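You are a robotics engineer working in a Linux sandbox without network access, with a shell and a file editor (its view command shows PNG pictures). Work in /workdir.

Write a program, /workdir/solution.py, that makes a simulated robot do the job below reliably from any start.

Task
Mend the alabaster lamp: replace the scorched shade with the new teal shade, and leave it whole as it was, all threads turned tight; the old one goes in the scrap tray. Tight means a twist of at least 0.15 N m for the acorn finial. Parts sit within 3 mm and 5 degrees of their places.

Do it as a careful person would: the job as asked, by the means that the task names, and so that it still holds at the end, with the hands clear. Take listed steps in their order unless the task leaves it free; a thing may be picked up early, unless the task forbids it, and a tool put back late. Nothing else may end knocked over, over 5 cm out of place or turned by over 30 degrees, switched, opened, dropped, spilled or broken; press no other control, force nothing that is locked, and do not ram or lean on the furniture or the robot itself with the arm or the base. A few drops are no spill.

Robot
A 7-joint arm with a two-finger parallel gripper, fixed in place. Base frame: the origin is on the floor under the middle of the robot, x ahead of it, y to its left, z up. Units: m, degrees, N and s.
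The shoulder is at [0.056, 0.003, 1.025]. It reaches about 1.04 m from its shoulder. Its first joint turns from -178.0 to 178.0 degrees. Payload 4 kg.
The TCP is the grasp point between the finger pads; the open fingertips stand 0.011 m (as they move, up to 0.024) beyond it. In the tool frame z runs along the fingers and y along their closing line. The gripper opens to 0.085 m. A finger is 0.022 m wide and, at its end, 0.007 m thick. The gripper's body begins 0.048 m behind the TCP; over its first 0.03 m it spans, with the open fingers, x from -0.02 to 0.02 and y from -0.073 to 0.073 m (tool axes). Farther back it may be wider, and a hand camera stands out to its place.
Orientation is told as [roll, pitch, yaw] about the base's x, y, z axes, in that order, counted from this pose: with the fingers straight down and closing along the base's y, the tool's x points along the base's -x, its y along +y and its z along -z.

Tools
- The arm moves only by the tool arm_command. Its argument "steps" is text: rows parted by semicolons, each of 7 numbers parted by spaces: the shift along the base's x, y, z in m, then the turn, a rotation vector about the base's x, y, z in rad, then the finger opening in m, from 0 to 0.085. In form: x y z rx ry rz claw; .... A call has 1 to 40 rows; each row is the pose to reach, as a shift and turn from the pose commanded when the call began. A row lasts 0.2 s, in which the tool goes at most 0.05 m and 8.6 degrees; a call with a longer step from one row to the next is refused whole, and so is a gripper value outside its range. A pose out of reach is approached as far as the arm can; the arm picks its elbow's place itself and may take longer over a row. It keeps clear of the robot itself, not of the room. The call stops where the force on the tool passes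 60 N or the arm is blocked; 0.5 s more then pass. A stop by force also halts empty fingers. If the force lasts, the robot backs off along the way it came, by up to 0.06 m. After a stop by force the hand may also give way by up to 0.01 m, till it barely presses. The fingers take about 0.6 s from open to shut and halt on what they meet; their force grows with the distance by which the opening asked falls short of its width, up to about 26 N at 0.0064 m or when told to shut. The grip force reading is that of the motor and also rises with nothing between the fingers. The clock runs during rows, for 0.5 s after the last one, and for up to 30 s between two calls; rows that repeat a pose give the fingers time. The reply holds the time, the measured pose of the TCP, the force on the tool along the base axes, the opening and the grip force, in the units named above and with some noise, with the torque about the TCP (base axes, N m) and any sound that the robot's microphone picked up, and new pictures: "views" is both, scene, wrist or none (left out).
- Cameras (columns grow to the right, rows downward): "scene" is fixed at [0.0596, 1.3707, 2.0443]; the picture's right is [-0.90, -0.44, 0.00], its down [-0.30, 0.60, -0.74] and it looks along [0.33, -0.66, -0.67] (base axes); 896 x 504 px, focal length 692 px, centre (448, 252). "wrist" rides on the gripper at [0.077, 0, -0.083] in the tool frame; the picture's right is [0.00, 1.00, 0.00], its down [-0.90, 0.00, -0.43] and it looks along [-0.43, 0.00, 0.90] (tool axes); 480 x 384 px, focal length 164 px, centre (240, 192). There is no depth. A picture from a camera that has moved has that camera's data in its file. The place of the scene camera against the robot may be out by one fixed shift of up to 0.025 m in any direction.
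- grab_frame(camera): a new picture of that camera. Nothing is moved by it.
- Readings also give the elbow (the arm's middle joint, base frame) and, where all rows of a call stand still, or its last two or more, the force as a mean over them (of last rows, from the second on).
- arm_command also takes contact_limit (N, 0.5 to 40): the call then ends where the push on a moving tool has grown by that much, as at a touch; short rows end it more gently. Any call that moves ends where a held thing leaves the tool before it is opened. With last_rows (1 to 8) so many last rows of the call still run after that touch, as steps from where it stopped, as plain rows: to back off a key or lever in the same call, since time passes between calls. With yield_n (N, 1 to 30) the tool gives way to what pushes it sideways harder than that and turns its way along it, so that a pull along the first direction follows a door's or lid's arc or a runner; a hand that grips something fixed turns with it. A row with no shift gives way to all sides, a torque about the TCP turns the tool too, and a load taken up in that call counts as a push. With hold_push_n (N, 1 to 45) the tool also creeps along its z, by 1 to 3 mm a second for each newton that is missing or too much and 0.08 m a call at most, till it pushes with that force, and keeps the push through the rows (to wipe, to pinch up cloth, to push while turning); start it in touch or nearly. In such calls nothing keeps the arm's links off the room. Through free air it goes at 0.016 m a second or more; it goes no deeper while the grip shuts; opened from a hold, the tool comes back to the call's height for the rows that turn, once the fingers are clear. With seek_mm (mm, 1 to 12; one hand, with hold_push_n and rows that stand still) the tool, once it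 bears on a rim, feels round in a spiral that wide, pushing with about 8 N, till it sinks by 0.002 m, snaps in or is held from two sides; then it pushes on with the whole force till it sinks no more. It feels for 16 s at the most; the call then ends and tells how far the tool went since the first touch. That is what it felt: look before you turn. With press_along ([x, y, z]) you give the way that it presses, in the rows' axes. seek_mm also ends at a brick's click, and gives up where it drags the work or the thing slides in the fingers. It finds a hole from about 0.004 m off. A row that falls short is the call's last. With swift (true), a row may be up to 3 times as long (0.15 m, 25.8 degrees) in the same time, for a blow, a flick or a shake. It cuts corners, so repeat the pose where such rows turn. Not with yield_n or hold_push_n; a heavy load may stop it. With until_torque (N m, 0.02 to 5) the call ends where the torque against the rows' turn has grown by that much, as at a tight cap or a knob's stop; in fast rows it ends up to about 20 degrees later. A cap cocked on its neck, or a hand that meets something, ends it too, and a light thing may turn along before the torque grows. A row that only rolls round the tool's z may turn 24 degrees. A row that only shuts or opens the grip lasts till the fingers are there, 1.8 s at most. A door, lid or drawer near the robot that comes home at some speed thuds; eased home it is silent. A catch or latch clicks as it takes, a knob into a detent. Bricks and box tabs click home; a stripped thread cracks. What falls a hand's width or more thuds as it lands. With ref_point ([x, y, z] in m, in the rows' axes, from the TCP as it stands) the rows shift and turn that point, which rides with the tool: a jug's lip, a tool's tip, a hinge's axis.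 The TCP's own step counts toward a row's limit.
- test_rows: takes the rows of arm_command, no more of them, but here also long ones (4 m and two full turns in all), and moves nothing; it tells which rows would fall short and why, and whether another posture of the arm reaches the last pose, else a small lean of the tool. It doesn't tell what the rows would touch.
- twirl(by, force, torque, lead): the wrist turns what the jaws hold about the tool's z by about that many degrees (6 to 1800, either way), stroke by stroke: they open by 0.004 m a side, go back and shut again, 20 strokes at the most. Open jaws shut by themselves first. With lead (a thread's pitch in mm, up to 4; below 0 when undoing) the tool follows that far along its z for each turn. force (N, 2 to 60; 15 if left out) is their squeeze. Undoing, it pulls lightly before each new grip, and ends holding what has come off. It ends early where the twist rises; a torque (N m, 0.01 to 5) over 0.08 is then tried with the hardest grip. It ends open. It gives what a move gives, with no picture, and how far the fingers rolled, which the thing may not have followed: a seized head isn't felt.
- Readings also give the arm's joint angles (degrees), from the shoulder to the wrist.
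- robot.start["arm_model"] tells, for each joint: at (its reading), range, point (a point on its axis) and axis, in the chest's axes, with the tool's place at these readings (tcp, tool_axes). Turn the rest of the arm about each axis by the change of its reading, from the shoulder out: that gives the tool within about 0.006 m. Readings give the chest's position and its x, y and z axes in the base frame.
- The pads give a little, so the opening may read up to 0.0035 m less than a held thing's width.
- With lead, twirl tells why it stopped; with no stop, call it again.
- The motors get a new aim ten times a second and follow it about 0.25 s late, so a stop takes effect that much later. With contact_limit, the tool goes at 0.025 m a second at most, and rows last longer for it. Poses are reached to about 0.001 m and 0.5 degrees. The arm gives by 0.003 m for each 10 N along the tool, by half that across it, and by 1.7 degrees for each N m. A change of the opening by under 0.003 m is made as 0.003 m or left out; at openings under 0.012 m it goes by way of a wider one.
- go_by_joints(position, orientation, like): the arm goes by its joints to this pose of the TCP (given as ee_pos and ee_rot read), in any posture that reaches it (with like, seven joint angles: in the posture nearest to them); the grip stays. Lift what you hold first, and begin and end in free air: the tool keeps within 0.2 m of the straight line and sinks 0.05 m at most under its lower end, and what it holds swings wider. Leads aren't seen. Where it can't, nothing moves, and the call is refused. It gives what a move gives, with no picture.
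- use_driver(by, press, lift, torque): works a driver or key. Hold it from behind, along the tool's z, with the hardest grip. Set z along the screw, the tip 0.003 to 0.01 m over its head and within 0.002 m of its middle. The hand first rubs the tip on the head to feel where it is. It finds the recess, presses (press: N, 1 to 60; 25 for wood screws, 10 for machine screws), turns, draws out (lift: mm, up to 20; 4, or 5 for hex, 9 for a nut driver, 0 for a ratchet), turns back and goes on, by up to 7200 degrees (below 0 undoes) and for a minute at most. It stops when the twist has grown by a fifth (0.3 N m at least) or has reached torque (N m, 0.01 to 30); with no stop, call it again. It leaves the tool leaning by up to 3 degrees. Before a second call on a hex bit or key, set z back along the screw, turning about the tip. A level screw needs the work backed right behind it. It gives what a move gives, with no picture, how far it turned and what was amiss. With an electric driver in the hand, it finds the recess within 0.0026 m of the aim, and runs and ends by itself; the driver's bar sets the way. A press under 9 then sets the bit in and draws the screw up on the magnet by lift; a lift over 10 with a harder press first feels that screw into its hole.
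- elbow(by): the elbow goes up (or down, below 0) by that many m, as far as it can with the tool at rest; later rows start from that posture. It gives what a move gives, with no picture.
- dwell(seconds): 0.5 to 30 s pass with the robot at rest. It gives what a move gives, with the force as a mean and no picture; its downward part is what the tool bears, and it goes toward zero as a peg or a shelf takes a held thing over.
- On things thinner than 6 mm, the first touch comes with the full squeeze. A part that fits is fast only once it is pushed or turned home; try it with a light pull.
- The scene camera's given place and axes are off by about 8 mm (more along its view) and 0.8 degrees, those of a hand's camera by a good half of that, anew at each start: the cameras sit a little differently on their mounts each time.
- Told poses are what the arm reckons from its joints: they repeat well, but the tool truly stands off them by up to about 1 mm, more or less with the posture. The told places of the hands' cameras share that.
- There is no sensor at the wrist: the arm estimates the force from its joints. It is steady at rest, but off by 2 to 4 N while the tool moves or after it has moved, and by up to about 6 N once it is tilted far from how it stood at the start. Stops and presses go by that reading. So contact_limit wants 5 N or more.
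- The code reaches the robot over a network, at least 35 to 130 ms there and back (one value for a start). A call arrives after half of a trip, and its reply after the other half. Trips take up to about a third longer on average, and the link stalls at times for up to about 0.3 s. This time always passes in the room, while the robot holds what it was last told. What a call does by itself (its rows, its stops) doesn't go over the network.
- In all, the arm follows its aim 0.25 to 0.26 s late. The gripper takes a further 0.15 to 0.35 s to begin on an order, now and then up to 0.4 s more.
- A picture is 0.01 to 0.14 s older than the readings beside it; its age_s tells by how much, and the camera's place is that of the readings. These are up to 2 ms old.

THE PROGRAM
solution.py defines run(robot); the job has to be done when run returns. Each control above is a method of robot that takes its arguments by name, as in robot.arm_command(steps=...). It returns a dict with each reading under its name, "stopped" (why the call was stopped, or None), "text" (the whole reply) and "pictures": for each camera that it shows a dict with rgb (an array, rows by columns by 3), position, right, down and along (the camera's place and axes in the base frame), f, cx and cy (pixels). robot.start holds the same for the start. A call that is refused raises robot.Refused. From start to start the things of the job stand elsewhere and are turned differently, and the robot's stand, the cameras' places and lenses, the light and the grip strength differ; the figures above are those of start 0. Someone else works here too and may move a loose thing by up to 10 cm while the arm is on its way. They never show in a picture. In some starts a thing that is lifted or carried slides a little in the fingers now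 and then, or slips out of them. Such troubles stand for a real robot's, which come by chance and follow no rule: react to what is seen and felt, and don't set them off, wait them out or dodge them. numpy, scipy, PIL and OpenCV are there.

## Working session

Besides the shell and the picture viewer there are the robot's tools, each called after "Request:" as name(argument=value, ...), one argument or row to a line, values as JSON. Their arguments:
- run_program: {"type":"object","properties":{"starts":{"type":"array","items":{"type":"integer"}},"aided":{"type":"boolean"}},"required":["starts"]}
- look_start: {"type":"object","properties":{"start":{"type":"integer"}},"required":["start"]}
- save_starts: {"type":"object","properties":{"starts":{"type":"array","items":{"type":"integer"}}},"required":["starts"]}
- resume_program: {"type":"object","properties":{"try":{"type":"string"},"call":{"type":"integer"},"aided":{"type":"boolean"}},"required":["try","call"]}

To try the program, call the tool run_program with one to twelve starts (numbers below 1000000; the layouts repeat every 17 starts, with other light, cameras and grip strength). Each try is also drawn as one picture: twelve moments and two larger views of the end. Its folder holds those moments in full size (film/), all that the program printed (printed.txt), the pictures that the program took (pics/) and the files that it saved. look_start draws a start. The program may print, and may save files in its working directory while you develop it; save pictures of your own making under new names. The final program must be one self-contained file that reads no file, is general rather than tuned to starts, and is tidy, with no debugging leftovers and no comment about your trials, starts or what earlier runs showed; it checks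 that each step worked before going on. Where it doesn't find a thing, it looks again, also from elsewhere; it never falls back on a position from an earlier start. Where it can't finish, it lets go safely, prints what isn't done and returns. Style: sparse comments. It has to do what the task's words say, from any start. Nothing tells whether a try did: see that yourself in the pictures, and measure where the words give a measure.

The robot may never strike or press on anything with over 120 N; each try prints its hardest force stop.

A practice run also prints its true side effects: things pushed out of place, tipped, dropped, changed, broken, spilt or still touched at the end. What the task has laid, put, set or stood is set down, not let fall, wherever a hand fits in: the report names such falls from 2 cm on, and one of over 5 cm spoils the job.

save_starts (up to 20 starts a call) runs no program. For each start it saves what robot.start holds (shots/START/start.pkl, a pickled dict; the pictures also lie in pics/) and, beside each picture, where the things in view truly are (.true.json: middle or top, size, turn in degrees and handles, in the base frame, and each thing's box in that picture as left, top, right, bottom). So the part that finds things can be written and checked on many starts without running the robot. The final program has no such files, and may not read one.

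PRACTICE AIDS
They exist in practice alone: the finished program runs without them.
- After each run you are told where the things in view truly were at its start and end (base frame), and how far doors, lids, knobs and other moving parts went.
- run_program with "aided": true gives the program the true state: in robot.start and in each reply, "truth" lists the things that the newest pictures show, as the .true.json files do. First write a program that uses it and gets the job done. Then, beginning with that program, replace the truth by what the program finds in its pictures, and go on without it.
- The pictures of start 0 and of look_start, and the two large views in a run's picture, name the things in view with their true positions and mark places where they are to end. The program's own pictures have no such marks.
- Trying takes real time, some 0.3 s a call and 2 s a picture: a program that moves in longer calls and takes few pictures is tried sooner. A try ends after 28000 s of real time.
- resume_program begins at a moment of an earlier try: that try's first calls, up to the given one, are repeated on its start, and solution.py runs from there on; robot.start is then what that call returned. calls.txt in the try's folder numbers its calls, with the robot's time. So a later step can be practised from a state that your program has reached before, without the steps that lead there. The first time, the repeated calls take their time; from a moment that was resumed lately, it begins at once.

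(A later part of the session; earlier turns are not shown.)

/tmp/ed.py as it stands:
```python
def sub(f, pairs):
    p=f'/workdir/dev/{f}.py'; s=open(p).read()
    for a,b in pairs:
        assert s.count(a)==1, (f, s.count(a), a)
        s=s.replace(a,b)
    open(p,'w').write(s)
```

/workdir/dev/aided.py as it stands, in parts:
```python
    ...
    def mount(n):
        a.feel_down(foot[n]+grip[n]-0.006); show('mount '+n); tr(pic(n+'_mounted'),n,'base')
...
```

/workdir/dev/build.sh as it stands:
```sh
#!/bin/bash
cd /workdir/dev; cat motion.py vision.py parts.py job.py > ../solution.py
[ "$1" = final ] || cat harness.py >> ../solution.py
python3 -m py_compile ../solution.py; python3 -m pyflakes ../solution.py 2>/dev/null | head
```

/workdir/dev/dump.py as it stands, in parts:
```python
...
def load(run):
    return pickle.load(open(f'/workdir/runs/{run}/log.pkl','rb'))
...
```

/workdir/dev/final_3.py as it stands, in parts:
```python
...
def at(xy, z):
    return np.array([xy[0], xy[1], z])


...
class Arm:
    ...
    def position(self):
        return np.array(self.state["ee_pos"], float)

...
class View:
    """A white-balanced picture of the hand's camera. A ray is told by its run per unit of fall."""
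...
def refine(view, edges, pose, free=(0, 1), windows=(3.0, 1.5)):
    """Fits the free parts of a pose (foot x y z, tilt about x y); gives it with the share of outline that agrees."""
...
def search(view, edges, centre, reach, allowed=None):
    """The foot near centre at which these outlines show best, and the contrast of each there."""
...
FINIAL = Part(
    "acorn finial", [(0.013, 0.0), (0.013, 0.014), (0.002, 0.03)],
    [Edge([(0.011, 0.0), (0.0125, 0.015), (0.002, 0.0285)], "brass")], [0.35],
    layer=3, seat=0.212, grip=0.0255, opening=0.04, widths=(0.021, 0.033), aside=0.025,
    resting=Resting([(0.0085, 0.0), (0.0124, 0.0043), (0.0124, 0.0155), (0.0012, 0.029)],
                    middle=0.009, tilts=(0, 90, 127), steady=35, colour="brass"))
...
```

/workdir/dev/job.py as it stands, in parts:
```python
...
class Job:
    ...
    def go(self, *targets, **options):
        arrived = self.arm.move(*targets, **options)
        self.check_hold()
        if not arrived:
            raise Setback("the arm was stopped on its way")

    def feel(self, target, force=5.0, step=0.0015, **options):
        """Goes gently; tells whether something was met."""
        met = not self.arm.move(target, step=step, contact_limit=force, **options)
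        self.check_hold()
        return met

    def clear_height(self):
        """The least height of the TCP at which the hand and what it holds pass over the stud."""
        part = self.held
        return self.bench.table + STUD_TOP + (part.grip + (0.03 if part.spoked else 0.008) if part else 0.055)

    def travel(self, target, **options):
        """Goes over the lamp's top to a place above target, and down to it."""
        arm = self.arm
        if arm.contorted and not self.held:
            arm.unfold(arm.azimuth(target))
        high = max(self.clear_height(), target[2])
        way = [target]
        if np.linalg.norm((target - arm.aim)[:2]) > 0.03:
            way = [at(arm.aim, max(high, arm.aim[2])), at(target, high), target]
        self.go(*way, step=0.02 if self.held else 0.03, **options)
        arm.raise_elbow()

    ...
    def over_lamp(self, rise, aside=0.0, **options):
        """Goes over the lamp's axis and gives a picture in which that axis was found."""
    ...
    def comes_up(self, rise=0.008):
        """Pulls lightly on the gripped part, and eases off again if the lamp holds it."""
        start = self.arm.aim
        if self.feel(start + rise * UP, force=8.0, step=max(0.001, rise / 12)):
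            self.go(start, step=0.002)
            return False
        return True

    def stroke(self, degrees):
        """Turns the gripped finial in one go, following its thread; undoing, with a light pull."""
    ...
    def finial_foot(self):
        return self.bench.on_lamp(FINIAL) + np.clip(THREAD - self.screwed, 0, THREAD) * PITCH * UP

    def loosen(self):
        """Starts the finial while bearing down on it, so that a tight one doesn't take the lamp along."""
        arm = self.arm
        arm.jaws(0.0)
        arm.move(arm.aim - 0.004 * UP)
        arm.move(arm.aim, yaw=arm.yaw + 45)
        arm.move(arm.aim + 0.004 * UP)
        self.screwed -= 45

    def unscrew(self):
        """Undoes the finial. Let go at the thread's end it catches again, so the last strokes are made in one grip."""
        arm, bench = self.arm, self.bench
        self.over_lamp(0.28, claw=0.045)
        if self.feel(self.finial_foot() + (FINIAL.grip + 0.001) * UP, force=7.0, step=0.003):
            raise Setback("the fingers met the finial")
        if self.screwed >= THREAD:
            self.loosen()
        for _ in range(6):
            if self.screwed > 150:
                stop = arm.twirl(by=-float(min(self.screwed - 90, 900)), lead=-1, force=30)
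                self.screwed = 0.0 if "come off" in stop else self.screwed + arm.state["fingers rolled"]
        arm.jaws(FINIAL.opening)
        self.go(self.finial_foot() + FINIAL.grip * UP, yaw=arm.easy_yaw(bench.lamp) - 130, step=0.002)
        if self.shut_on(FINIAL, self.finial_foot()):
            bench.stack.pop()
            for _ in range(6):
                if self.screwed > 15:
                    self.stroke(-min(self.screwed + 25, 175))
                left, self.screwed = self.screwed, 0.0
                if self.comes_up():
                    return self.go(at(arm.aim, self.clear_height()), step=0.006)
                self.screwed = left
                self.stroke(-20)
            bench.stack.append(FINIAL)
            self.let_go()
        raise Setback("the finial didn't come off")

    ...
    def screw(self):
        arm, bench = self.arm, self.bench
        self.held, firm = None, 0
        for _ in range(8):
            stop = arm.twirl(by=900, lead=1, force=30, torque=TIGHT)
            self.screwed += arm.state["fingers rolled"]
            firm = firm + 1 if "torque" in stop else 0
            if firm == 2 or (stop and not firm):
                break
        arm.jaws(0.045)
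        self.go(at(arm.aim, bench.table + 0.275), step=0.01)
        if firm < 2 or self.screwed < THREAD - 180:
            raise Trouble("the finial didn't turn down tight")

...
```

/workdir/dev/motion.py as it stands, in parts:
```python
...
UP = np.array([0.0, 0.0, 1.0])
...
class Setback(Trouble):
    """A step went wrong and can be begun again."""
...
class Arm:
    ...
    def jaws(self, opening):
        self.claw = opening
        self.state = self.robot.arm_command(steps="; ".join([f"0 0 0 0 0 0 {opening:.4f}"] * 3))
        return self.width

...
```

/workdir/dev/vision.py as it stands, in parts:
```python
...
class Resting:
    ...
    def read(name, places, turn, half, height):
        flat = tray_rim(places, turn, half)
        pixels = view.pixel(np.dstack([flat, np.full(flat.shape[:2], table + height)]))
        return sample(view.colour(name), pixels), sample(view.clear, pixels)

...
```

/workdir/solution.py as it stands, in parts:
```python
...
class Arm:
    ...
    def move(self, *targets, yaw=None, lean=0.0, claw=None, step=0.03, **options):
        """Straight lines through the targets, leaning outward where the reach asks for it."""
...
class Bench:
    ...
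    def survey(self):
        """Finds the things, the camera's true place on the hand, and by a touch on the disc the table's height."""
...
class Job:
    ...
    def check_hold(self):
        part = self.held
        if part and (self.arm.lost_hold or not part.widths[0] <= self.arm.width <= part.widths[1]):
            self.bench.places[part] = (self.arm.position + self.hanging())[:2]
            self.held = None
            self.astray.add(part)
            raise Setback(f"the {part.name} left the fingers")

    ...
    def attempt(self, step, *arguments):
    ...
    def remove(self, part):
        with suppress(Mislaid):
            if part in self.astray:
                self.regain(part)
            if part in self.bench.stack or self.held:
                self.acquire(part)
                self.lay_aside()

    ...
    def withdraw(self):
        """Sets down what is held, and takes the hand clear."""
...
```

View /workdir/runs/045_start3013/film.png

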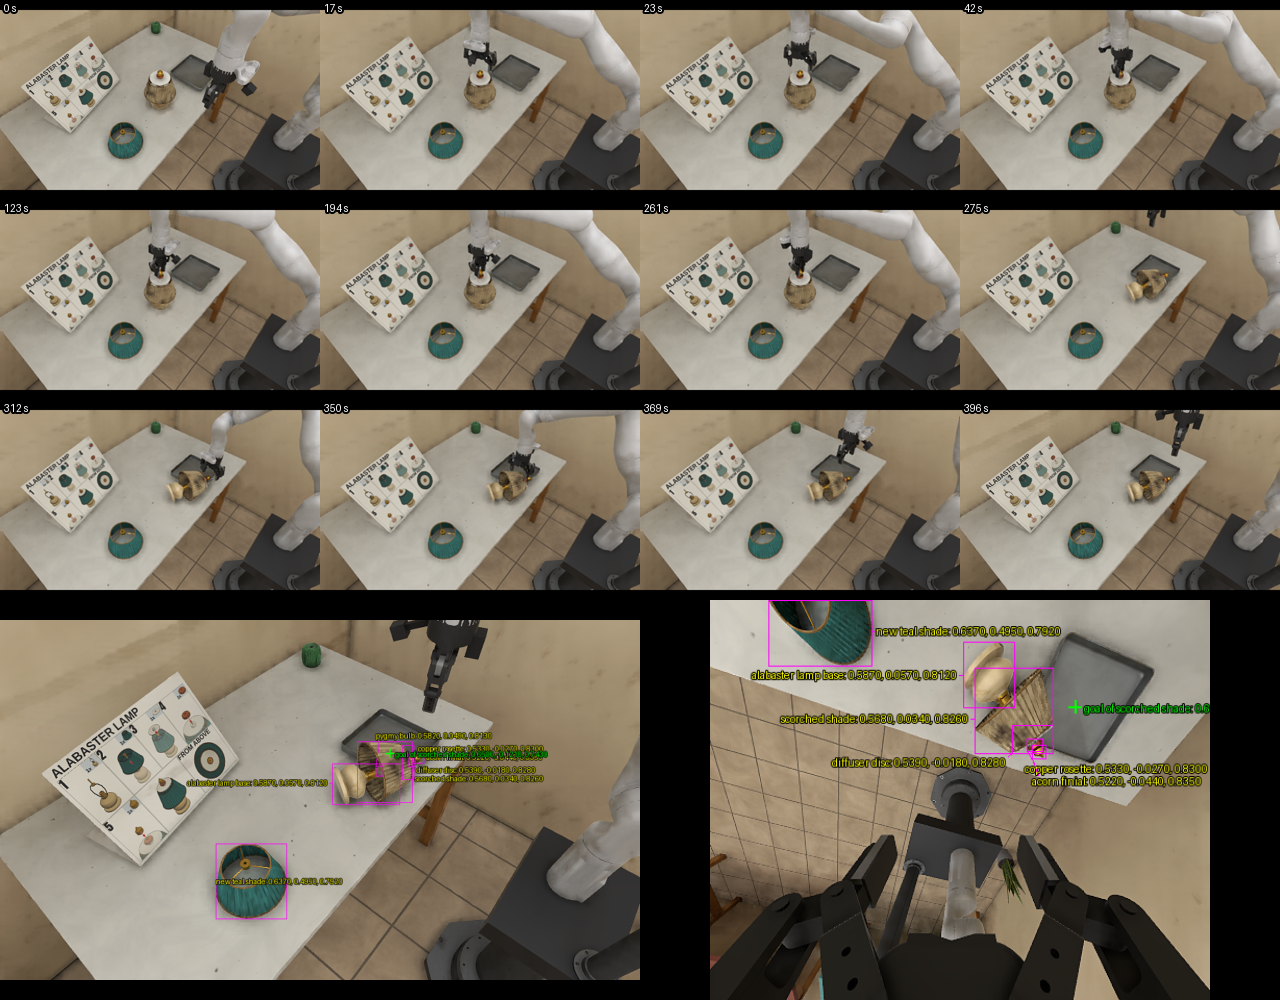

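```bash
cd /workdir; sed -n 14,70p runs/045_start3013/calls.txt | tr '\n' ';'; ls runs/045_start3013/pics/*.png | xargs -n1 basename | tr '\n' ' '; ls runs/045_start3013/film; sed -n 520,560p dev/job.py
```

```text
14 27.4 s arm_command;15 34.4 s arm_command;16 36.2 s arm_command;17 38.9 s arm_command;18 38.9 s grab_frame;19 42.3 s arm_command;20 44.1 s arm_command;21 44.9 s arm_command;22 46.8 s arm_command;23 47.6 s arm_command;24 123.4 s twirl;25 193.8 s twirl;26 246.2 s twirl;27 247.4 s arm_command;28 254.6 s arm_command;29 256.1 s arm_command;30 256.9 s arm_command;31 260.9 s arm_command;32 261.7 s arm_command;33 264.1 s arm_command;34 264.8 s arm_command;35 264.9 s grab_frame;36 269.4 s arm_command;37 272.8 s arm_command;38 272.9 s grab_frame;39 275.0 s arm_command;40 276.4 s arm_command;41 276.5 s grab_frame;42 277.6 s arm_command;43 280.1 s arm_command;44 280.3 s grab_frame;45 285.1 s arm_command;46 285.9 s elbow;47 294.5 s arm_command;48 295.8 s arm_command;49 295.9 s grab_frame;50 303.9 s arm_command;51 312.4 s arm_command;52 313.8 s arm_command;53 313.9 s grab_frame;54 318.7 s arm_command;55 319.9 s elbow;56 328.5 s arm_command;57 330.2 s arm_command;58 330.9 s arm_command;59 331.0 s grab_frame;60 333.8 s arm_command;61 338.9 s arm_command;62 339.0 s grab_frame;63 343.2 s arm_command;64 350.2 s arm_command;65 351.0 s arm_command;66 351.1 s grab_frame;67 358.4 s arm_command;68 359.8 s elbow;69 365.1 s arm_command;70 365.2 s grab_frame;000_scene.png 000_wrist.png 006_wrist.png 008_wrist.png 011_wrist.png 014_wrist.png 016_wrist.png 022_wrist.png 045_wrist.png 048_wrist.png 052_wrist.png 055_wrist.png 061_wrist.png 066_wrist.png 073_wrist.png 076_wrist.png 081_wrist.png 085_wrist.png 091_wrist.png 094_wrist.png 096_wrist.png 099_wrist.png 101_wrist.png 103_wrist.png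 00_0s.png
01_17s.png
02_23s.png
03_42s.png
04_123s.png
05_194s.png
06_261s.png
07_275s.png
08_312s.png
09_350s.png
10_369s.png
11_396s.png
        self.go(at(arm.aim, bench.table + 0.275), step=0.01)
        raise Setback(f"the {part.name} doesn't come off the lamp's foot")

    def regain(self, part):
        """Finds a part that isn't where it should be: it may have fallen back on to the stud."""
        bench = self.bench
        if self.held:
            self.put_down()
        over_stud = len(bench.stack) == part.layer and np.linalg.norm(bench.places[part] - bench.lamp) < 0.04
        if over_stud and self.sits(self.look_down(bench.lamp), part):
            bench.stack.append(part)
            del bench.places[part]
        elif part.resting:
            self.stand_up(part)
        elif part.spoked and np.linalg.norm(bench.places[part] - bench.lamp) < 0.15 and self.lift_off_foot(part):
            if part is NEW:
                self.lay_aside()
        elif bench.find_lying(self.look_down(bench.places[part]), part, 0.25) is None:
            bench.seek(part)
        self.astray.remove(part)

    # The lamp

    def sits(self, view, part):
        cues = part.cues[:1 + part.spoked]
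        scores = search(view, cues, self.finial_foot() if part is FINIAL else self.bench.on_lamp(part), 0.004)[1]
        return np.all(scores > part.least[:len(cues)])

    def fix_lamp(self, view, reach=0.012):
        """Measures the lamp's axis by what is uppermost on it."""
        bench = self.bench
        top = bench.stack[-1] if bench.stack else None
        if top is None:
            edges, foot = [SADDLE], at(bench.lamp, bench.table)
        elif top.spoked:
            edges, foot = [HUB, SKIRT] + (RIM if top is NEW else []), bench.on_lamp(top)
        else:
            edges, foot = [PLATE], bench.on_lamp(DISC)
            if top is ROSETTE:
                edges.append(Edge(ROSETTE.edges[0].rings + [0, ROSETTE.seat - DISC.seat], "copper"))
        foot, scores = search(view, edges[:2], foot, reach)
```

```bash
cd /workdir; python3 - <<'EOF'
from PIL import Image
import json
W=Image.new('RGB',(1440,384))
for i,n in enumerate(('045_start3013/pics/022','045_start3013/pics/045','045_start3015/pics/045')):
    W.paste(Image.open(f'runs/{n}_wrist.png').convert('RGB'),(480*i,0)); print(open(f'runs/{n}_wrist.json').read().replace('\n','').replace(' ','')[:400])
W.save('/tmp/m.png')
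EOF
sed -n 1,140p dev/vision.py
```

```text
{"position":[0.7457,0.2238,1.1022],"right":[0.3089,-0.9511,0.0074],"down":[-0.858,-0.2753,0.4336],"along":[-0.4104,-0.1402,-0.9011],"f":163.9,"cx":240.0,"cy":192.0,"age_s":0.038}
{"position":[0.7493,0.203,1.0774],"right":[0.0525,-0.9986,-0.0018],"down":[-0.8999,-0.0482,0.4335],"along":[-0.4329,-0.0211,-0.9012],"f":163.9,"cx":240.0,"cy":192.0,"age_s":0.034}


def ramp(x, low, high):
    return np.clip((x - low) / (high - low), 0.0, 1.0).astype(np.float32)


def sample(image, pixels):
    flat = pixels.reshape(-1, 2).astype(np.float32)
    count = len(flat)
    flat = np.vstack([flat, np.zeros((-count % 1024, 2), np.float32)]).reshape(-1, 1024, 2)
    values = cv2.remap(image, flat, None, cv2.INTER_LINEAR, borderMode=cv2.BORDER_REPLICATE)
    return values.reshape(-1, *image.shape[2:])[:count].reshape(pixels.shape[:-1] + image.shape[2:])


def grid(centre, reach, step):
    line = np.arange(-np.ceil(reach / step), np.ceil(reach / step) + 1) * step
    return np.stack(np.meshgrid(line, line, indexing="ij"), -1).reshape(-1, 2) + np.asarray(centre)[:2]


class View:
    """A white-balanced picture of the hand's camera. A ray is told by its run per unit of fall."""

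    def __init__(self, picture, arm, balance, mount):
        self.rgb = (picture["rgb"] * balance).astype(np.float32)
        self.f, self.centre = picture["f"], np.array([picture["cx"], picture["cy"]]) - 0.5
        self.axes = np.array([picture[k] for k in ("right", "down", "along")])
        self.eye = picture["position"] + mount @ self.axes
        self.maps = {}
        self.clear = np.pad(np.ones(np.array(self.rgb.shape[:2]) - 4, np.float32), 2)
        self.hide_gripper(arm)

    def project(self, rays):
        local = rays @ self.axes.T
        return self.f * local[..., :2] / np.maximum(local[..., 2:], 1e-6) + self.centre

    def pixel(self, points):
        return self.project(points - self.eye)

    def rays(self, pixels):
        flat = (pixels - self.centre) / self.f
        return flat @ self.axes[:2] + self.axes[2]

    def colour(self, name):
        """How well each pixel fits that colour, 0 to 1."""
        if not self.maps:
            r, g, b = np.moveaxis(np.log(cv2.GaussianBlur(self.rgb, (0, 0), 0.6) + 6), 2, 0)
            grey = ramp(np.maximum(abs(r - b), abs(r - g)), 0.2, 0.1)
            level = np.percentile(g[(grey > 0.5)], 75)
            self.maps = {
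                "light": g - level,
                "redness": r - b,
                "bare": grey * ramp(g - level, -0.75, -0.5),
                "warm": ramp(r - b, 0.12, 0.3),
                "teal": ramp(g - r, 0.1, 0.3),
                "brass": ramp(r - b, 0.5, 0.85) * ramp(r - g, 0.5, 0.38),
                "copper": ramp(r - b, 0.4, 0.7) * ramp(r - g, 0.32, 0.42),
            }
            self.maps["metal"] = ramp(r - b, 0.3, 0.8)
            self.maps["white"] = 3 * np.clip(self.maps["light"], -1, 1) - self.maps["warm"]
            self.maps["solid"] = 1 - self.maps["bare"]
            self.maps["cool"] = 1 - self.maps["warm"]
            self.maps["dark"] = -np.clip(self.maps["light"], -2, 1)
        return self.maps[name]

    def hide(self, points, clear=0.0):
        """Leaves out of all searches what these points span, or takes it in again."""
        depth = (points - self.eye) @ self.axes[2]
        if np.sum(depth > 0.005) > 2:
            pixels = np.clip(self.pixel(points[depth > 0.005]), -5000, 5000)
            cv2.fillConvexPoly(self.clear, cv2.convexHull(np.round(pixels).astype(np.int32)), clear)

    def hide_round(self, rings, foot, margin=0.002, clear=0.0):
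        ways = heading(np.arange(0, 360, 15)).T
        self.hide(np.array([foot + at((r + margin) * way, z) for r, z in rings for way in ways]), clear)

    def hide_gripper(self, arm):
        inner, tip = arm.width / 2 - 0.0005, tip_length(arm.width)
        solids = [[(x, y, -0.08) for x in (-0.04, 0.036) for y in (-0.09, 0.09)]
                  + [(x, y, -0.04) for x in (-0.03, 0.021) for y in (-0.09, 0.09)]]
        for section in ([(inner, tip), (inner + 0.011, tip), (inner, -0.04), (inner + 0.034, -0.04)],
                        [(inner, tip - 0.03), (inner + 0.036, tip - 0.03), (inner - 0.005, -0.05), (0.09, -0.05)]):
            solids += [[(x, side * y, z) for x in (-0.0115, 0.0115) for y, z in section] for side in (-1, 1)]
        for corners in solids:
            self.hide(arm.position + np.array(corners) @ (arm.turn.as_matrix() @ FLIP).T)


def support(eye, rings, ways):
    """For a round thing seen from eye (in its own frame): the outline's rays in each of these directions."""
    fall = np.maximum(eye[..., None, 2] - rings[:, 1], 1e-3)
    centres = -eye[..., None, :2] / fall[..., None]
    radii = rings[:, 0] / fall
    reach = centres @ ways.T + radii[..., None]
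    ring = np.argmax(reach, -2)
    rays = np.take_along_axis(centres, ring[..., None], -2) + np.take_along_axis(radii, ring, -1)[..., None] * ways
    return np.concatenate([rays, -np.ones(rays.shape[:-1] + (1,))], -1)


def tilt_matrix(pose):
    return Rotation.from_rotvec([pose[3], pose[4], 0.0]).as_matrix()


def hub_of(pose):
    return pose[:3] + SPOKE_HEIGHT * tilt_matrix(pose)[:, 2]


class Edge:
    """The outline of coaxial rings (radius, height), with a colour inside that differs from the outside.

    A step of full counts as a whole edge. An outline that is too small to show tells nothing."""

    def __init__(self, rings, colour, count=36, full=1.0):
        self.rings, self.colour, self.full = np.array(rings, float), colour, full
        self.ways = heading(np.arange(count) * 360.0 / count).T

    def trace(self, view, feet, tilt=np.eye(3)):
        """Pixels on the outline, and unit steps outward."""
        rays = support((view.eye - feet) @ tilt, self.rings, self.ways)
        pixels = view.project(rays @ tilt.T)
        out = view.project((rays + 1e-3 * np.c_[self.ways, np.zeros(len(self.ways))]) @ tilt.T) - pixels
        scale = np.linalg.norm(out, axis=-1, keepdims=True) + 1e-9
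        return pixels, out / scale, scale[..., 0] * 1e3

    def contrast(self, view, feet, slack):
        pixels, out, scale = self.trace(view, feet)
        size = scale * self.rings[:, 0].max() / (view.eye[2] - feet[:, 2:] - self.rings[0, 1])
        depth = np.minimum(2.5 if self.colour in ("brass", "copper", "metal") else 1.5, 0.7 * size)
        inner, outer = pixels - depth[..., None] * out, pixels + (1.5 + slack) * out
        seen = sample(view.clear, inner) * sample(view.clear, outer)
        colour = view.colour(self.colour)
        step = np.clip((sample(colour, inner) - sample(colour, outer)) / self.full, -0.5, 1.0)
        score = (seen * step).sum(-1) / np.maximum(seen.sum(-1), 0.35 * len(self.ways))
        return np.where(size.mean(-1) < 2.0, 0.5, score)

    def measure(self, view, pose, window):
        """The nearest matching edges in the picture: pixels, directions, weights."""
        pixels, out, scale = self.trace(view, pose[:3], tilt_matrix(pose))
        offsets = np.arange(-window - 0.75, window + 0.76, 0.25)
        places = pixels[:, None] + offsets[:, None] * out[:, None]
        values = sample(view.rgb, places) @ CHANNELS[self.colour]
        steps = values[:, :-6] - values[:, 6:]Traceback (most recent call last):
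  File "<stdin>", line 5, in <module>
    fp = builtins.open(filename, "rb")
FileNotFoundError: [Errno 2] No such file or directory: 'runs/045_start3015/pics/045_wrist.png'
```

View /tmp/m.png

```text
The path /tmp/m.png does not exist. Please provide a valid path.
```

```bash
cd /workdir; python3 - <<'EOF'
from PIL import Image
import glob
W=Image.new('RGB',(1440,384))
o=sorted(glob.glob('runs/045_start3015/pics/*_wrist.png'))[7]
for i,n in enumerate(('runs/045_start3013/pics/022_wrist.png','runs/045_start3013/pics/045_wrist.png',o)):
    W.paste(Image.open(n).convert('RGB'),(480*i,0))
W.save('/tmp/m.png'); print(o)
EOF
sed -n 140,215p dev/vision.py; for s in 3013 3015 3016; do sed -n 24,37p runs/045_start$s/calls.txt | tr '\n' ';' | sed 's/arm_command//g'; echo; done
```

```text
runs/045_start3015/pics/044_wrist.png
        steps = values[:, :-6] - values[:, 6:]
        best = np.argmax(steps * np.exp(-0.3 * (offsets[3:-3] / window) ** 2), 1)
        rows, middle = np.arange(len(best)), np.clip(best, 2, steps.shape[1] - 3)
        before, peak, after = (steps[rows, middle + k] for k in (-2, 0, 2))
        shift = np.clip(0.25 * (before - after) / np.minimum(before - 2 * peak + after, -1e-6), -0.5, 0.5)
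        found = pixels + (offsets[middle + 3] + shift)[:, None] * out
        good = (best == middle) & (peak > 5) & (sample(view.clear, places).min(1) > 0.5)
        return found[good], self.ways[good], (scale * np.sqrt(np.clip(peak, 0, 40) / 40))[good]

    def misfit(self, view, pose, marks):
        pixels, ways, weights = marks
        tilt = tilt_matrix(pose)
        rays = view.rays(pixels) @ tilt
        model = support((view.eye - pose[:3]) @ tilt, self.rings, ways)
        return weights * ((rays[:, :2] / -rays[:, 2:] - model[:, :2]) * ways).sum(1)


class Band:
    """The colour of a ring of surface that slopes by so many degrees, as far as it faces the camera."""

    def __init__(self, colour, radius, height, slope):
        self.colour = colour
        ways, (up, out) = heading(np.arange(0, 360, 15)).T, heading(slope)
        self.points = np.c_[radius * ways, np.full(len(ways), height)]
        self.normals = np.c_[out * ways, np.full(len(ways), up)]

    def contrast(self, view, feet, slack):
        points = feet[:, None] + self.points
        sight = (view.eye - points) / np.linalg.norm(view.eye - points, axis=-1, keepdims=True)
        pixels = view.pixel(points)
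        seen = sample(view.clear, pixels) * ramp((sight * self.normals).sum(-1), 0.2, 0.35)
        return ((seen * sample(view.colour(self.colour), pixels)).sum(-1) + 0.6) / (seen.sum(-1) + 1)


CHANNELS = {
    "white": (0.0, 0.5, 0.5),
    "warm": (1.0, 0.0, -1.2),
    "cool": (-1.0, 0.0, 1.2),
    **dict.fromkeys(("dark", "solid"), (-0.33, -0.33, -0.33)),
    **dict.fromkeys(("brass", "copper", "metal"), (0.7, 0.0, -1.0)),
}


def refine(view, edges, pose, free=(0, 1), windows=(3.0, 1.5)):
    """Fits the free parts of a pose (foot x y z, tilt about x y); gives it with the share of outline that agrees."""
    pose, free = np.r_[pose, np.zeros(5 - len(pose))], list(free)
    begin = pose.copy()
    for window in windows:
        marks = [edge.measure(view, pose, window) for edge in edges]

        def misfit(values):
            pose[free] = values
            gaps = [edge.misfit(view, pose, found) for edge, found in zip(edges, marks)]
            return np.concatenate(gaps + [(pose - begin)[free] * 20])

        scale = np.array([0.001, 0.001, 0.001, 0.015, 0.015])[free]
        fit = least_squares(misfit, pose[free], loss="cauchy", f_scale=0.3, x_scale=scale)
        agree = np.sum(abs(misfit(fit.x)[:-len(free)]) < 0.5)
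    return pose, agree / sum(len(edge.ways) for edge in edges)


def search(view, edges, centre, reach, allowed=None):
    """The foot near centre at which these outlines show best, and the contrast of each there."""
    step = 1.5 * (view.eye[2] - centre[2]) / view.f
    for last in (False, True):
        places = grid(centre, reach, step)
        feet = np.c_[places, np.full(len(places), centre[2])]
        feet = feet[allowed(places)] if allowed else feet
        if not len(feet):
            return centre, np.zeros(len(edges))
        scores = np.hstack([[edge.contrast(view, chunk, 0.0 if last else 0.7) for edge in edges]
                            for chunk in np.array_split(feet, len(feet) // 4000 + 1)])
        best = np.argmax(np.sqrt(np.maximum(scores, 0)).sum(0))
        centre, reach, step = feet[best], step, step / 3
    return centre, scores[:, best]

24 123.4 s twirl;25 193.8 s twirl;26 246.2 s twirl;27 247.4 s ;28 254.6 s ;29 256.1 s ;30 256.9 s ;31 260.9 s ;32 261.7 s ;33 264.1 s ;34 264.8 s ;35 264.9 s grab_frame;36 269.4 s ;37 272.8 s ;
24 123.8 s twirl;25 194.2 s twirl;26 245.9 s twirl;27 247.1 s ;28 254.0 s ;29 255.6 s ;30 256.3 s ;31 260.3 s ;32 261.0 s ;33 263.3 s ;34 264.1 s ;35 264.1 s grab_frame;36 268.3 s ;37 272.4 s ;
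24 126.4 s twirl;25 198.3 s twirl;26 251.0 s twirl;27 252.2 s ;28 259.4 s ;29 261.0 s ;30 261.8 s ;31 265.8 s ;32 266.6 s ;33 269.0 s ;34 269.8 s ;35 269.9 s grab_frame;36 274.5 s ;37 278.7 s ;
```

View /tmp/m.png

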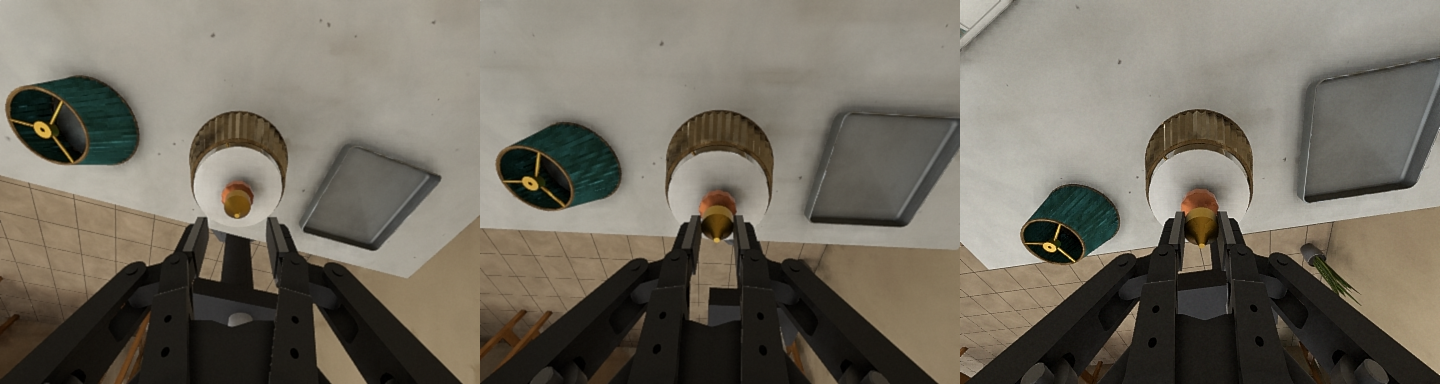

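```bash
cd /workdir; cat > /tmp/meas.py <<'EOF'
import sys, json, glob, numpy as np
sys.path.insert(0,'/workdir/dev')
from PIL import Image
import final_3 as S
from scipy.spatial.transform import Rotation
class A: pass
def view(p):
    j=json.load(open(p[:-3]+'json')); j={k:np.array(v) if isinstance(v,list) else v for k,v in j.items()}
    j['rgb']=np.array(Image.open(p).convert('RGB'))
    cam=np.array([[0,1,0],[-0.9,0,-0.43],[-0.43,0,0.9]]); cam=cam/np.linalg.norm(cam,axis=1,keepdims=True)
    R=np.array([j['right'],j['down'],j['along']]).T@cam
    a=A(); a.width=0.025; a.position=j['position']-R@[0.077,0,-0.083]; a.turn=Rotation.from_matrix(R@S.FLIP)
    rgb=j['rgb'].reshape(-1,3)+1.0; b=rgb[rgb.mean(1)>=np.percentile(rgb.mean(1),60)]
    g=np.median(b[np.argsort(b[:,0]/b[:,2])[:len(b)//2]],0)
    return S.View(j,a,g[1]/g,np.zeros(3)),a
for s in range(3011,3021):
    ps=sorted(glob.glob(f'runs/045_start{s}/pics/*_wrist.png'))
    k=next(i for i,p in enumerate(ps) if int(p.split('/')[-1][:3])>38)
    out=[]
    for p in (ps[k-1],ps[k]):
        v,a=view(p)
        foot,sc=S.search(v,[S.PLATE],S.at(a.position,0.93),0.012)
        pose,share=S.refine(v,[S.PLATE],foot,free=(0,1,2),windows=(6,4,3,1.5))
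        out.append((a.position[2],pose[2],share))
    f,_=S.search(v,S.FINIAL.edges,a.position-[0,0,0.0255],0.005)
    fp,fs=S.refine(v,S.FINIAL.edges,f,free=(0,1,2),windows=(5,3,1.5))
    print(s,'tcp z %.4f'%out[1][0],'disc z before %.4f after %.4f (%.2f)  rise %.1f mm'%(out[0][1],out[1][1],out[1][2],1000*(out[1][1]-out[0][1])),'finial below tcp %.1f (%.2f)'%(1000*(a.position[2]-fp[2]),fs))
EOF
python3 /tmp/meas.py
```

```text
3011 tcp z 0.9931 disc z before 0.9245 after 0.9242 (0.62)  rise -0.3 mm finial below tcp 27.3 (0.33)
3012 tcp z 0.9925 disc z before 0.9335 after 0.9331 (0.58)  rise -0.4 mm finial below tcp 26.9 (0.39)
3013 tcp z 0.9946 disc z before 0.9335 after 0.9335 (0.61)  rise 0.0 mm finial below tcp 38.7 (0.58)
3014 tcp z 0.9931 disc z before 0.9383 after 0.9376 (0.58)  rise -0.6 mm finial below tcp 17.0 (0.36)
3015 tcp z 0.9922 disc z before 0.9314 after 0.9310 (0.62)  rise -0.4 mm finial below tcp 27.1 (0.44)
3016 tcp z 0.9930 disc z before 0.9387 after 0.9384 (0.57)  rise -0.2 mm finial below tcp 24.6 (0.25)
3017 tcp z 0.9934 disc z before 0.9330 after 0.9326 (0.53)  rise -0.5 mm finial below tcp 31.2 (0.36)
3018 tcp z 0.9926 disc z before 0.9323 after 0.9319 (0.57)  rise -0.4 mm finial below tcp 27.6 (0.33)
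3019 tcp z 0.9927 disc z before 0.9258 after 0.9249 (0.56)  rise -0.9 mm finial below tcp 27.2 (0.53)
3020 tcp z 0.9935 disc z before 0.9353 after 0.9353 (0.57)  rise -0.1 mm finial below tcp 25.2 (0.39)
```

```bash
cd /workdir/dev; cat > /tmp/res.py <<'EOF'
import numpy as np
def run(robot):
    def fin():
        T = robot.grab_frame(camera='wrist')['truth']
        return [(x['centre'][2], x['yaw']) for n in ('finial', 'disc') for x in T if n in x['name'] and 'centre' in x]
    s = robot.start
    print(s['ee_pos'], s['grip_width'], s['finger_force'], s['force'], fin())
    for k in range(8):
        r = robot.arm_command(steps='0 0 0.001 0 0 0 0; 0 0 0.002 0 0 0 0; 0 0 0.003 0 0 0 0', contact_limit=8)
        print(r['ee_pos'][2], r['grip_width'], r['finger_force'], r['force'][2], r['stopped'], fin())
EOF
cp /tmp/res.py ../solution.py
```

```text
(no output)
```

Request:
resume_program(
  try="045_start3013",
  call=32,
  aided=true,
)

```text
start 3013: the program ran to its end; ended at 272 s after 17 calls; force stops 0; side effects: mend finial is still touched; picture: runs/046_start3013/film.png
truly, at the start (base frame, m): new teal shade middle [0.637, 0.495, 0.792], turned -27.0 degrees; diffuser disc middle [0.67, 0.2, 0.936], turned -90.0 degrees; copper rosette middle [0.67, 0.2, 0.947], turned -90.0 degrees; acorn finial middle [0.67, 0.2, 0.967], turned -90.0 degrees; scorched shade middle [0.67, 0.201, 0.878], turned -90.0 degrees; scrap tray top [0.65, -0.12, 0.743], turned -90.0 degrees; pygmy bulb middle [0.67, 0.2, 0.859], turned -90.0 degrees
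truly, at the end (base frame, m): new teal shade middle [0.637, 0.495, 0.792], turned -27.0 degrees; diffuser disc middle [0.671, 0.199, 0.936], turned -90.0 degrees; copper rosette middle [0.671, 0.199, 0.947], turned -94.0 degrees; acorn finial middle [0.67, 0.2, 0.988], turned -56.0 degrees; scorched shade middle [0.671, 0.2, 0.878], turned -90.0 degrees; scrap tray top [0.65, -0.12, 0.743], turned -90.0 degrees; pygmy bulb middle [0.67, 0.199, 0.859], turned -90.0 degrees; alabaster lamp base middle [0.67, 0.199, 0.85], turned -90.0 degrees; scrap tray middle [0.65, -0.12, 0.755], turned -90.0 degrees
[0.6708, 0.1994, 0.9841] 0.0267 38.3 [-2.7, -0.8, 1.8] [(0.973, -58.0), (0.936, -90.0)]
0.9868 0.0267 38.9 -1.2 None [(0.975, -58.0), (0.936, -90.0)]
0.99 0.0267 39.0 -1.6 None [(0.979, -58.0), (0.936, -90.0)]
0.993 0.0267 0.4 -0.8 None [(0.973, -56.0), (0.936, -90.0)]
0.9961 0.026 39.5 -1.2 None [(0.976, -56.0), (0.936, -90.0)]
0.9985 0.026 39.1 -1.5 None [(0.978, -56.0), (0.936, -90.0)]
1.0015 0.026 38.3 -1.8 None [(0.981, -56.0), (0.936, -90.0)]
1.0047 0.026 38.8 -1.7 None [(0.984, -56.0), (0.936, -90.0)]
1.008 0.026 38.5 -1.8 None [(0.988, -56.0), (0.936, -90.0)]
```

```bash
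cd /workdir/dev; cat > /tmp/e4.py <<'EOF'
exec(open('/tmp/ed.py').read())
sub('job',[
('''        """The least height of the TCP at which the hand and what it holds pass over the stud."""''',
 '''        """The height of the TCP at which the hand and what it holds pass over the stud, even if that has slid."""'''),
('(0.03 if part.spoked else 0.008)','(0.03 if part.spoked else 0.022)'),
('''        way = [target]
        if np.linalg.norm((target - arm.aim)[:2]) > 0.03:''','''        way = [at(arm.aim, target[2]), target] if self.held and target[2] > arm.aim[2] else [target]
        if np.linalg.norm((target - arm.aim)[:2]) > 0.03:'''),
('''            for _ in range(6):
                if self.screwed > 15:
                    self.stroke(-min(self.screwed + 25, 175))
                left, self.screwed = self.screwed, 0.0
                if self.comes_up():
                    return self.go(at(arm.aim, self.clear_height()), step=0.006)
                self.screwed = left
                self.stroke(-20)
''','''            for degrees in (np.clip(self.screwed + 25, 40, 175), 40, 40, 40):
                self.stroke(-degrees)
                left, self.screwed = self.screwed, 0.0
                if self.comes_up() and self.comes_up(0.017):
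                    return
                self.screwed = left
'''),
('''        self.over_lamp(0.28, claw=0.045)
        if self.feel(self.finial_foot() + (FINIAL.grip + 0.001) * UP, force=7.0, step=0.003):
            raise Setback("the fingers met the finial")
''','''        self.over_lamp(0.28, claw=0.045)
        if not self.straddle():
            raise Setback("the fingers met the finial")
'''),
('''    def loosen(self):
''','''    def straddle(self):
        """Brings the open fingers round the finial on its thread; tells whether they got there."""
        return not self.feel(self.finial_foot() + (FINIAL.grip + 0.001) * UP, force=7.0, step=0.003)

    def loosen(self):
'''),
('''        self.held, firm = None, 0
''','''        self.held, firm = None, 0
        arm.jaws(FINIAL.opening)
        self.straddle()
'''),
])
EOF
python3 /tmp/e4.py; ./build.sh; awk 'length>120' job.py | wc -l; grep -n "clear_height" job.py; sed -n '/def unscrew/,/def take_off/p' job.py
```

```text
0
272:    def clear_height(self):
282:        high = max(self.clear_height(), target[2])
516:                    p + 0.015 * UP, at(free, p[2] + 0.04), at(free, self.clear_height()))):
656:                if self.comes_up(min(self.clear_height() - p[2], 0.045)):
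657:                    return self.go(at(p, self.clear_height()), step=0.015)
744:            self.over_lamp(self.clear_height() - bench.table, part.aside, yaw=yaw)
854:        self.travel(at(self.bench.tray[0], self.clear_height()))
    def unscrew(self):
        """Undoes the finial. Let go at the thread's end it catches again, so the last strokes are made in one grip."""
        arm, bench = self.arm, self.bench
        self.over_lamp(0.28, claw=0.045)
        if not self.straddle():
            raise Setback("the fingers met the finial")
        if self.screwed >= THREAD:
            self.loosen()
        for _ in range(6):
            if self.screwed > 150:
                stop = arm.twirl(by=-float(min(self.screwed - 90, 900)), lead=-1, force=30)
                self.screwed = 0.0 if "come off" in stop else self.screwed + arm.state["fingers rolled"]
        arm.jaws(FINIAL.opening)
        self.go(self.finial_foot() + FINIAL.grip * UP, yaw=arm.easy_yaw(bench.lamp) - 130, step=0.002)
        if self.shut_on(FINIAL, self.finial_foot()):
            bench.stack.pop()
            for degrees in (np.clip(self.screwed + 25, 40, 175), 40, 40, 40):
                self.stroke(-degrees)
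                left, self.screwed = self.screwed, 0.0
                if self.comes_up() and self.comes_up(0.017):
                    return
                self.screwed = left
            bench.stack.append(FINIAL)
            self.let_go()
        raise Setback("the finial didn't come off")

    def take_off(self, part):
```

Request:
run_program(
  starts=[3013,3018,2004],
  aided=true,
)

```text
start 3013: the program ran to its end; ended at 774 s after 180 calls; force stops 0; side effects: none; picture: runs/047_start3013/film.png
truly, at the start (base frame, m): new teal shade middle [0.637, 0.495, 0.792], turned -27.0 degrees; diffuser disc middle [0.67, 0.2, 0.936], turned -90.0 degrees; copper rosette middle [0.67, 0.2, 0.947], turned -90.0 degrees; acorn finial middle [0.67, 0.2, 0.967], turned -90.0 degrees; scorched shade middle [0.67, 0.201, 0.878], turned -90.0 degrees; scrap tray top [0.65, -0.12, 0.743], turned -90.0 degrees; pygmy bulb middle [0.67, 0.2, 0.859], turned -90.0 degrees
truly, at the end (base frame, m): new teal shade middle [0.672, 0.201, 0.878], turned -89.0 degrees; diffuser disc middle [0.672, 0.199, 0.936], turned -79.0 degrees; copper rosette middle [0.671, 0.199, 0.947], turned -90.0 degrees; acorn finial middle [0.672, 0.199, 0.967], turned -52.0 degrees; scorched shade middle [0.65, -0.121, 0.796], turned -121.0 degrees; pygmy bulb middle [0.672, 0.199, 0.859], turned -90.0 degrees
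The lamp is mended.

start 3018: the program ran to its end; ended at 770 s after 186 calls; force stops 0; side effects: none; picture: runs/047_start3018/film.png
truly, at the start (base frame, m): new teal shade middle [0.531, 0.414, 0.792], turned -149.0 degrees; diffuser disc middle [0.52, 0.15, 0.936], turned -90.0 degrees; copper rosette middle [0.52, 0.15, 0.947], turned -90.0 degrees; acorn finial middle [0.52, 0.15, 0.967], turned -90.0 degrees; scorched shade middle [0.52, 0.151, 0.878], turned -90.0 degrees; scrap tray top [0.5, -0.17, 0.743], turned -90.0 degrees; pygmy bulb middle [0.52, 0.15, 0.859], turned -90.0 degrees
truly, at the end (base frame, m): new teal shade middle [0.522, 0.152, 0.878], turned 151.0 degrees; diffuser disc middle [0.521, 0.152, 0.936], turned -85.0 degrees; copper rosette middle [0.521, 0.153, 0.947], turned -84.0 degrees; acorn finial middle [0.521, 0.152, 0.967], turned -53.0 degrees; scorched shade middle [0.507, -0.163, 0.796], turned -129.0 degrees; scrap tray top [0.5, -0.17, 0.743], turned -90.0 degrees; pygmy bulb middle [0.521, 0.152, 0.859], turned -90.0 degrees; alabaster lamp base middle [0.521, 0.152, 0.85], turned -90.0 degrees
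Trying again: the teal shade left the fingers.
The lamp is mended.

start 2004: the program ran to its end; ended at 774 s after 181 calls; force stops 0; side effects: none; picture: runs/047_start2004/film.png
truly, at the start (base frame, m): new teal shade middle [0.634, 0.387, 0.792], turned -87.0 degrees; diffuser disc middle [0.72, 0.05, 0.936], turned -90.0 degrees; copper rosette middle [0.72, 0.05, 0.947], turned -90.0 degrees; acorn finial middle [0.72, 0.05, 0.967], turned -90.0 degrees; scorched shade middle [0.72, 0.051, 0.878], turned -90.0 degrees; scrap tray top [0.7, -0.27, 0.743], turned -90.0 degrees; pygmy bulb middle [0.72, 0.05, 0.859], turned -90.0 degrees
truly, at the end (base frame, m): new teal shade middle [0.723, 0.049, 0.878], turned 149.0 degrees; diffuser disc middle [0.722, 0.049, 0.936], turned -87.0 degrees; copper rosette middle [0.722, 0.049, 0.947], turned -88.0 degrees; acorn finial middle [0.721, 0.049, 0.967], turned -57.0 degrees; scorched shade middle [0.699, -0.262, 0.796], turned -118.0 degrees
The lamp is mended.
```

```bash
cd /workdir; grep -E "^[0-9]+ rfini" runs/047_start3013/trace.txt | cut -c1-170 | sed -n 8,30p; echo; grep -E "ffini:(screw|put_on>is_on)" runs/047_start3013/trace.txt | cut -c1-190; cat dev/inject.py | head -70
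```

```text
194 rfini:unscrew twirl [0.6707, 0.1996, 0.9832] [-0.8, 0.2, 3.1] w0.0407 F[0.2, 0.9, 0.5]   -720.0
246 rfini:unscrew twirl [0.6702, 0.2, 0.9845] [0.1, -0.2, -71.9] w0.0405 F[0.0, 0.5, 0.9]   -465.0
248 rfini:unscrew  [0.6702, 0.2, 0.9846] [0.1, -0.2, -71.9] w0.0405 F[0.0, 0.5, 0.9]   
255 rfini:unscrew  [0.6713, 0.1999, 0.9831] [0.0, 0.0, 68.1] w0.0405 F[-0.4, 1.1, 0.7]   
256 rfini:unscrew>shut_on  [0.6707, 0.1997, 0.9833] [0.1, 0.0, 68.2] w0.0267 F[-2.6, 1.7, 1.1]   
257 rfini:unscrew>stroke  [0.6707, 0.1997, 0.9833] [0.1, 0.0, 68.2] w0.0267 F[-2.4, 2.4, -0.6]   
261 rfini:unscrew>stroke  [0.6714, 0.1991, 0.9856] [-0.1, 0.0, -176.7] w0.0267 F[-0.2, 0.5, 1.7]   
262 rfini:unscrew>stroke  [0.6714, 0.1991, 0.9856] [-0.1, 0.0, -176.8] w0.0267 F[-0.3, 0.6, 3.3]   
264 rfini:unscrew>comes_up>feel  [0.6715, 0.1996, 0.9921] [0.0, 0.0, -176.8] w0.0265 F[0.6, 0.5, -1.1]   
267 rfini:unscrew>comes_up>feel  [0.6714, 0.1994, 1.0083] [0.0, -0.1, -176.8] w0.0265 F[0.1, 1.2, -1.4]   
272 rfini:lay_aside>set_down  [0.5999, 0.0602, 0.8757] [0.2, 0.0, 96.7] w0.0265 F[-0.4, 0.6, 0.6]   
277 rfini:lay_aside>set_down>feel  [0.6003, 0.06, 0.7872] [0.0, -0.3, 96.2] w0.0265 F[-0.9, 0.8, 1.9]   
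281 rfini:lay_aside>set_down>feel  [0.6004, 0.06, 0.7661] [0.0, -0.3, 96.2] w0.0265 F[-1.3, 0.1, 3.2] stopped in row 17: the force on the tool changed by as much as was a
282 rfini:lay_aside>set_down>let_go  [0.6003, 0.06, 0.766] [0.0, -0.3, 96.2] w0.0405 F[-0.8, 0.2, 2.4]   
284 rfini:lay_aside>set_down>let_go  [0.5996, 0.06, 0.8264] [-0.1, -0.3, 96.2] w0.0405 F[0.4, 0.1, -0.8]   

554 ffini:put_on>is_on>stroke  [0.673, 0.199, 0.9827] [0.2, -0.2, -161.8] w0.026 F[-2.5, -1.0, 4.0]   
559 ffini:put_on>is_on>stroke  [0.6715, 0.1982, 0.982] [0.1, 0.1, 57.9] w0.0252 F[-3.0, -2.7, 4.5]   
560 ffini:put_on>is_on>stroke  [0.6718, 0.1986, 0.9821] [0.1, 0.2, 57.8] w0.0252 F[-3.0, -3.0, 4.1]   
562 ffini:put_on>is_on>comes_up>feel  [0.6721, 0.1987, 0.9822] [0.1, 0.3, 58.0] w0.0252 F[-1.6, -1.7, -2.0] stopped in row 9: the force on the tool changed by as much as was aske  
563 ffini:put_on>is_on>comes_up  [0.672, 0.1985, 0.9822] [0.1, 0.1, 57.9] w0.0252 F[-2.6, -2.2, 0.1]   
564 ffini:screw  [0.6735, 0.1999, 0.9816] [0.0, -0.1, 57.9] w0.0405 F[-0.7, -0.3, 1.4]   
565 ffini:screw>feel  [0.6727, 0.1991, 0.9843] [0.0, -0.1, 57.9] w0.0405 F[-0.4, 0.1, 0.9]   
626 ffini:screw twirl [0.6721, 0.199, 0.9833] [0.3, 0.0, 37.7] w0.0384 F[0.2, 1.0, 1.4]   740.0
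686 ffini:screw twirl [0.6715, 0.1989, 0.9816] [-0.5, -0.4, 37.6] w0.0384 F[-0.3, 0.0, 1.8]   720.0
750 ffini:screw twirl [0.6719, 0.1987, 0.98] [-0.4, 0.8, 175.1] w0.0384 F[-0.2, 1.1, 2.1] the twist at the wrist rose to the torque asked for  563.0
762 ffini:screw twirl [0.672, 0.1987, 0.98] [-0.3, 0.8, 173.3] w0.0384 F[-0.3, 0.8, 2.3] the twist at the wrist rose to the torque asked for  1.0
763 ffini:screw  [0.672, 0.1987, 0.98] [-0.3, 0.8, 173.3] w0.0452 F[-0.4, 0.8, 2.3]   
764 ffini:screw  [0.6724, 0.1985, 1.0148] [-0.3, 0.1, 173.3] w0.0452 F[-1.0, 1.0, 0.4]   


_send = Arm.send
_F = {'far': 0.0, 'part': None, 'at': 9, 'n': {}}
def _inject(s, poses, **options):
    job = _F['job']; part = job.held
    if part is not _F['part']:
        _F['part'], _F['far'], _F['at'] = part, 0.0, 9
        if part:
            if 'rng' not in _F: _F['rng'] = np.random.default_rng(int(abs(job.bench.mount[0]) * 1e7))
            k = _F['n'][part] = _F['n'].get(part, 0)
            lo, hi, most = PLAN.get(part, (9, 9, 0))
            if k < most: _F['at'] = _F['rng'].uniform(lo, hi)
    if part:
        prev = s.aim
        for i, pose in enumerate(poses):
            _F['far'] += np.linalg.norm(pose[0] - prev); prev = pose[0]
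            if _F['far'] > _F['at']:
                _F['at'] = 9; _F['n'][part] += 1
                if i > 1 and not _send(s, poses[:i - 1], **options): return False
                s.claw = part.opening + 0.01
                _send(s, poses[max(i - 1, 0):i + 3])
                s.robot.dwell(seconds=3); s.state = s.robot.dwell(seconds=0.5)
                r = s.robot.grab_frame(camera='scene')
                cv2.imwrite(f"drop{sum(_F['n'].values())}.png", r['pictures']['scene']['rgb'][:, :, ::-1])
                T = [x for x in r['truth'] if 'centre' in x and part.name in x['name']]; L = job.bench.lamp
                rel = lambda p: f"r{np.linalg.norm(np.array(p[:2]) - L):.3f} z{p[2] - 0.74:.3f}"
                with open('exp.txt', 'a') as f:
                    print(part.name, 'let fall at', rel(pose[0] + job.hanging()), '->', T and f"{rel(T[0]['centre'])} tilt {T[0]['tilt']} moved {np.linalg.norm(T[0]['centre'][:2] - pose[0][:2]):.2f}", file=f)
                return False
    return _send(s, poses, **options)
Arm.send = _inject
_ji = Job.__init__
def _jinit(s, r): _ji(s, r); _F['job'] = s
Job.__init__ = _jinit
```

```bash
cd /workdir; grep -h -E "ffini:put_on>is_on>comes_up>feel" runs/03[5-7]*/trace.txt runs/047*/trace.txt | grep -o -E "stopped in row [0-9]+" | sort | uniq -c; grep -h -c -E "ffini:put_on>is_on>comes_up>feel" runs/03[5-7]*/trace.txt | tr '\n' ' '; echo; grep -h -c -E "rfini:unscrew>comes_up>feel" runs/03[5-7]*/trace.txt | tr '\n' ' '
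cd dev; cat > expO.py <<'EOF'


_Job = Job
def _run(robot):
    job = Job(robot); bench, arm = job.bench, job.arm
    bench.survey()
    slide = [0.011, 0.015, 0.008, 0.013][int(abs(bench.mount[0]) * 1e7) % 4]
    job.over_lamp(0.28, claw=0.045); job.straddle(); arm.jaws(0.0)
    f = [robot.dwell(seconds=1)['force'][2]]; z = arm.position[2]; start = arm.aim
    for k in range(4):
        arm.move(arm.aim + 0.003 * UP, step=0.001); f.append(robot.dwell(seconds=1)['force'][2])
    print('slide', slide, 'weight', f, 'rose', round(arm.position[2] - z, 4))
    arm.move(start, step=0.001); arm.jaws(0.045); arm.move(at(arm.aim, bench.table + 0.28))
    todo = {'a', 'b'}
    oc, os_ = job.comes_up, job.shut_on
    def cu(*a):
        if 'a' in todo:
            todo.remove('a'); arm.jaws(0.032); arm.move(arm.aim + slide * UP); arm.jaws(0.0); job.check_hold(); return True
        return oc(*a)
    def so(part, foot):
        if 'b' in todo and foot[2] < bench.table + 0.05:
            todo.remove('b'); arm.move(arm.aim + slide * UP); foot = foot + slide * UP
        return os_(part, foot)
    job.comes_up, job.shut_on = cu, so
    try:
        job.attempt(job.remove, FINIAL); job.attempt(job.fit, FINIAL); print('done', todo)
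    except Trouble as e: print('trouble', e)
    job.withdraw()
EOF
python3 - <<'EOF'
s=''.join(open(f'/workdir/dev/{n}.py').read() for n in ('motion','vision','parts','job','harness','expO'))
open('/workdir/solution.py','w').write(s)
EOF
python3 -m py_compile ../solution.py
```

```text
      9 stopped in row 6
     14 stopped in row 7
      3 stopped in row 8
      5 stopped in row 9
3 1 1 2 1 1 1 1 1 6 1 4 0 1 7 1 8 1 1 1 1 1 1 3 1 1 1 1 1 
1 1 1 1 1 1 1 1 1 1 1 1 1 1 1 1 1 1 1 1 1 1 1 1 1 1 1 1 1 
```

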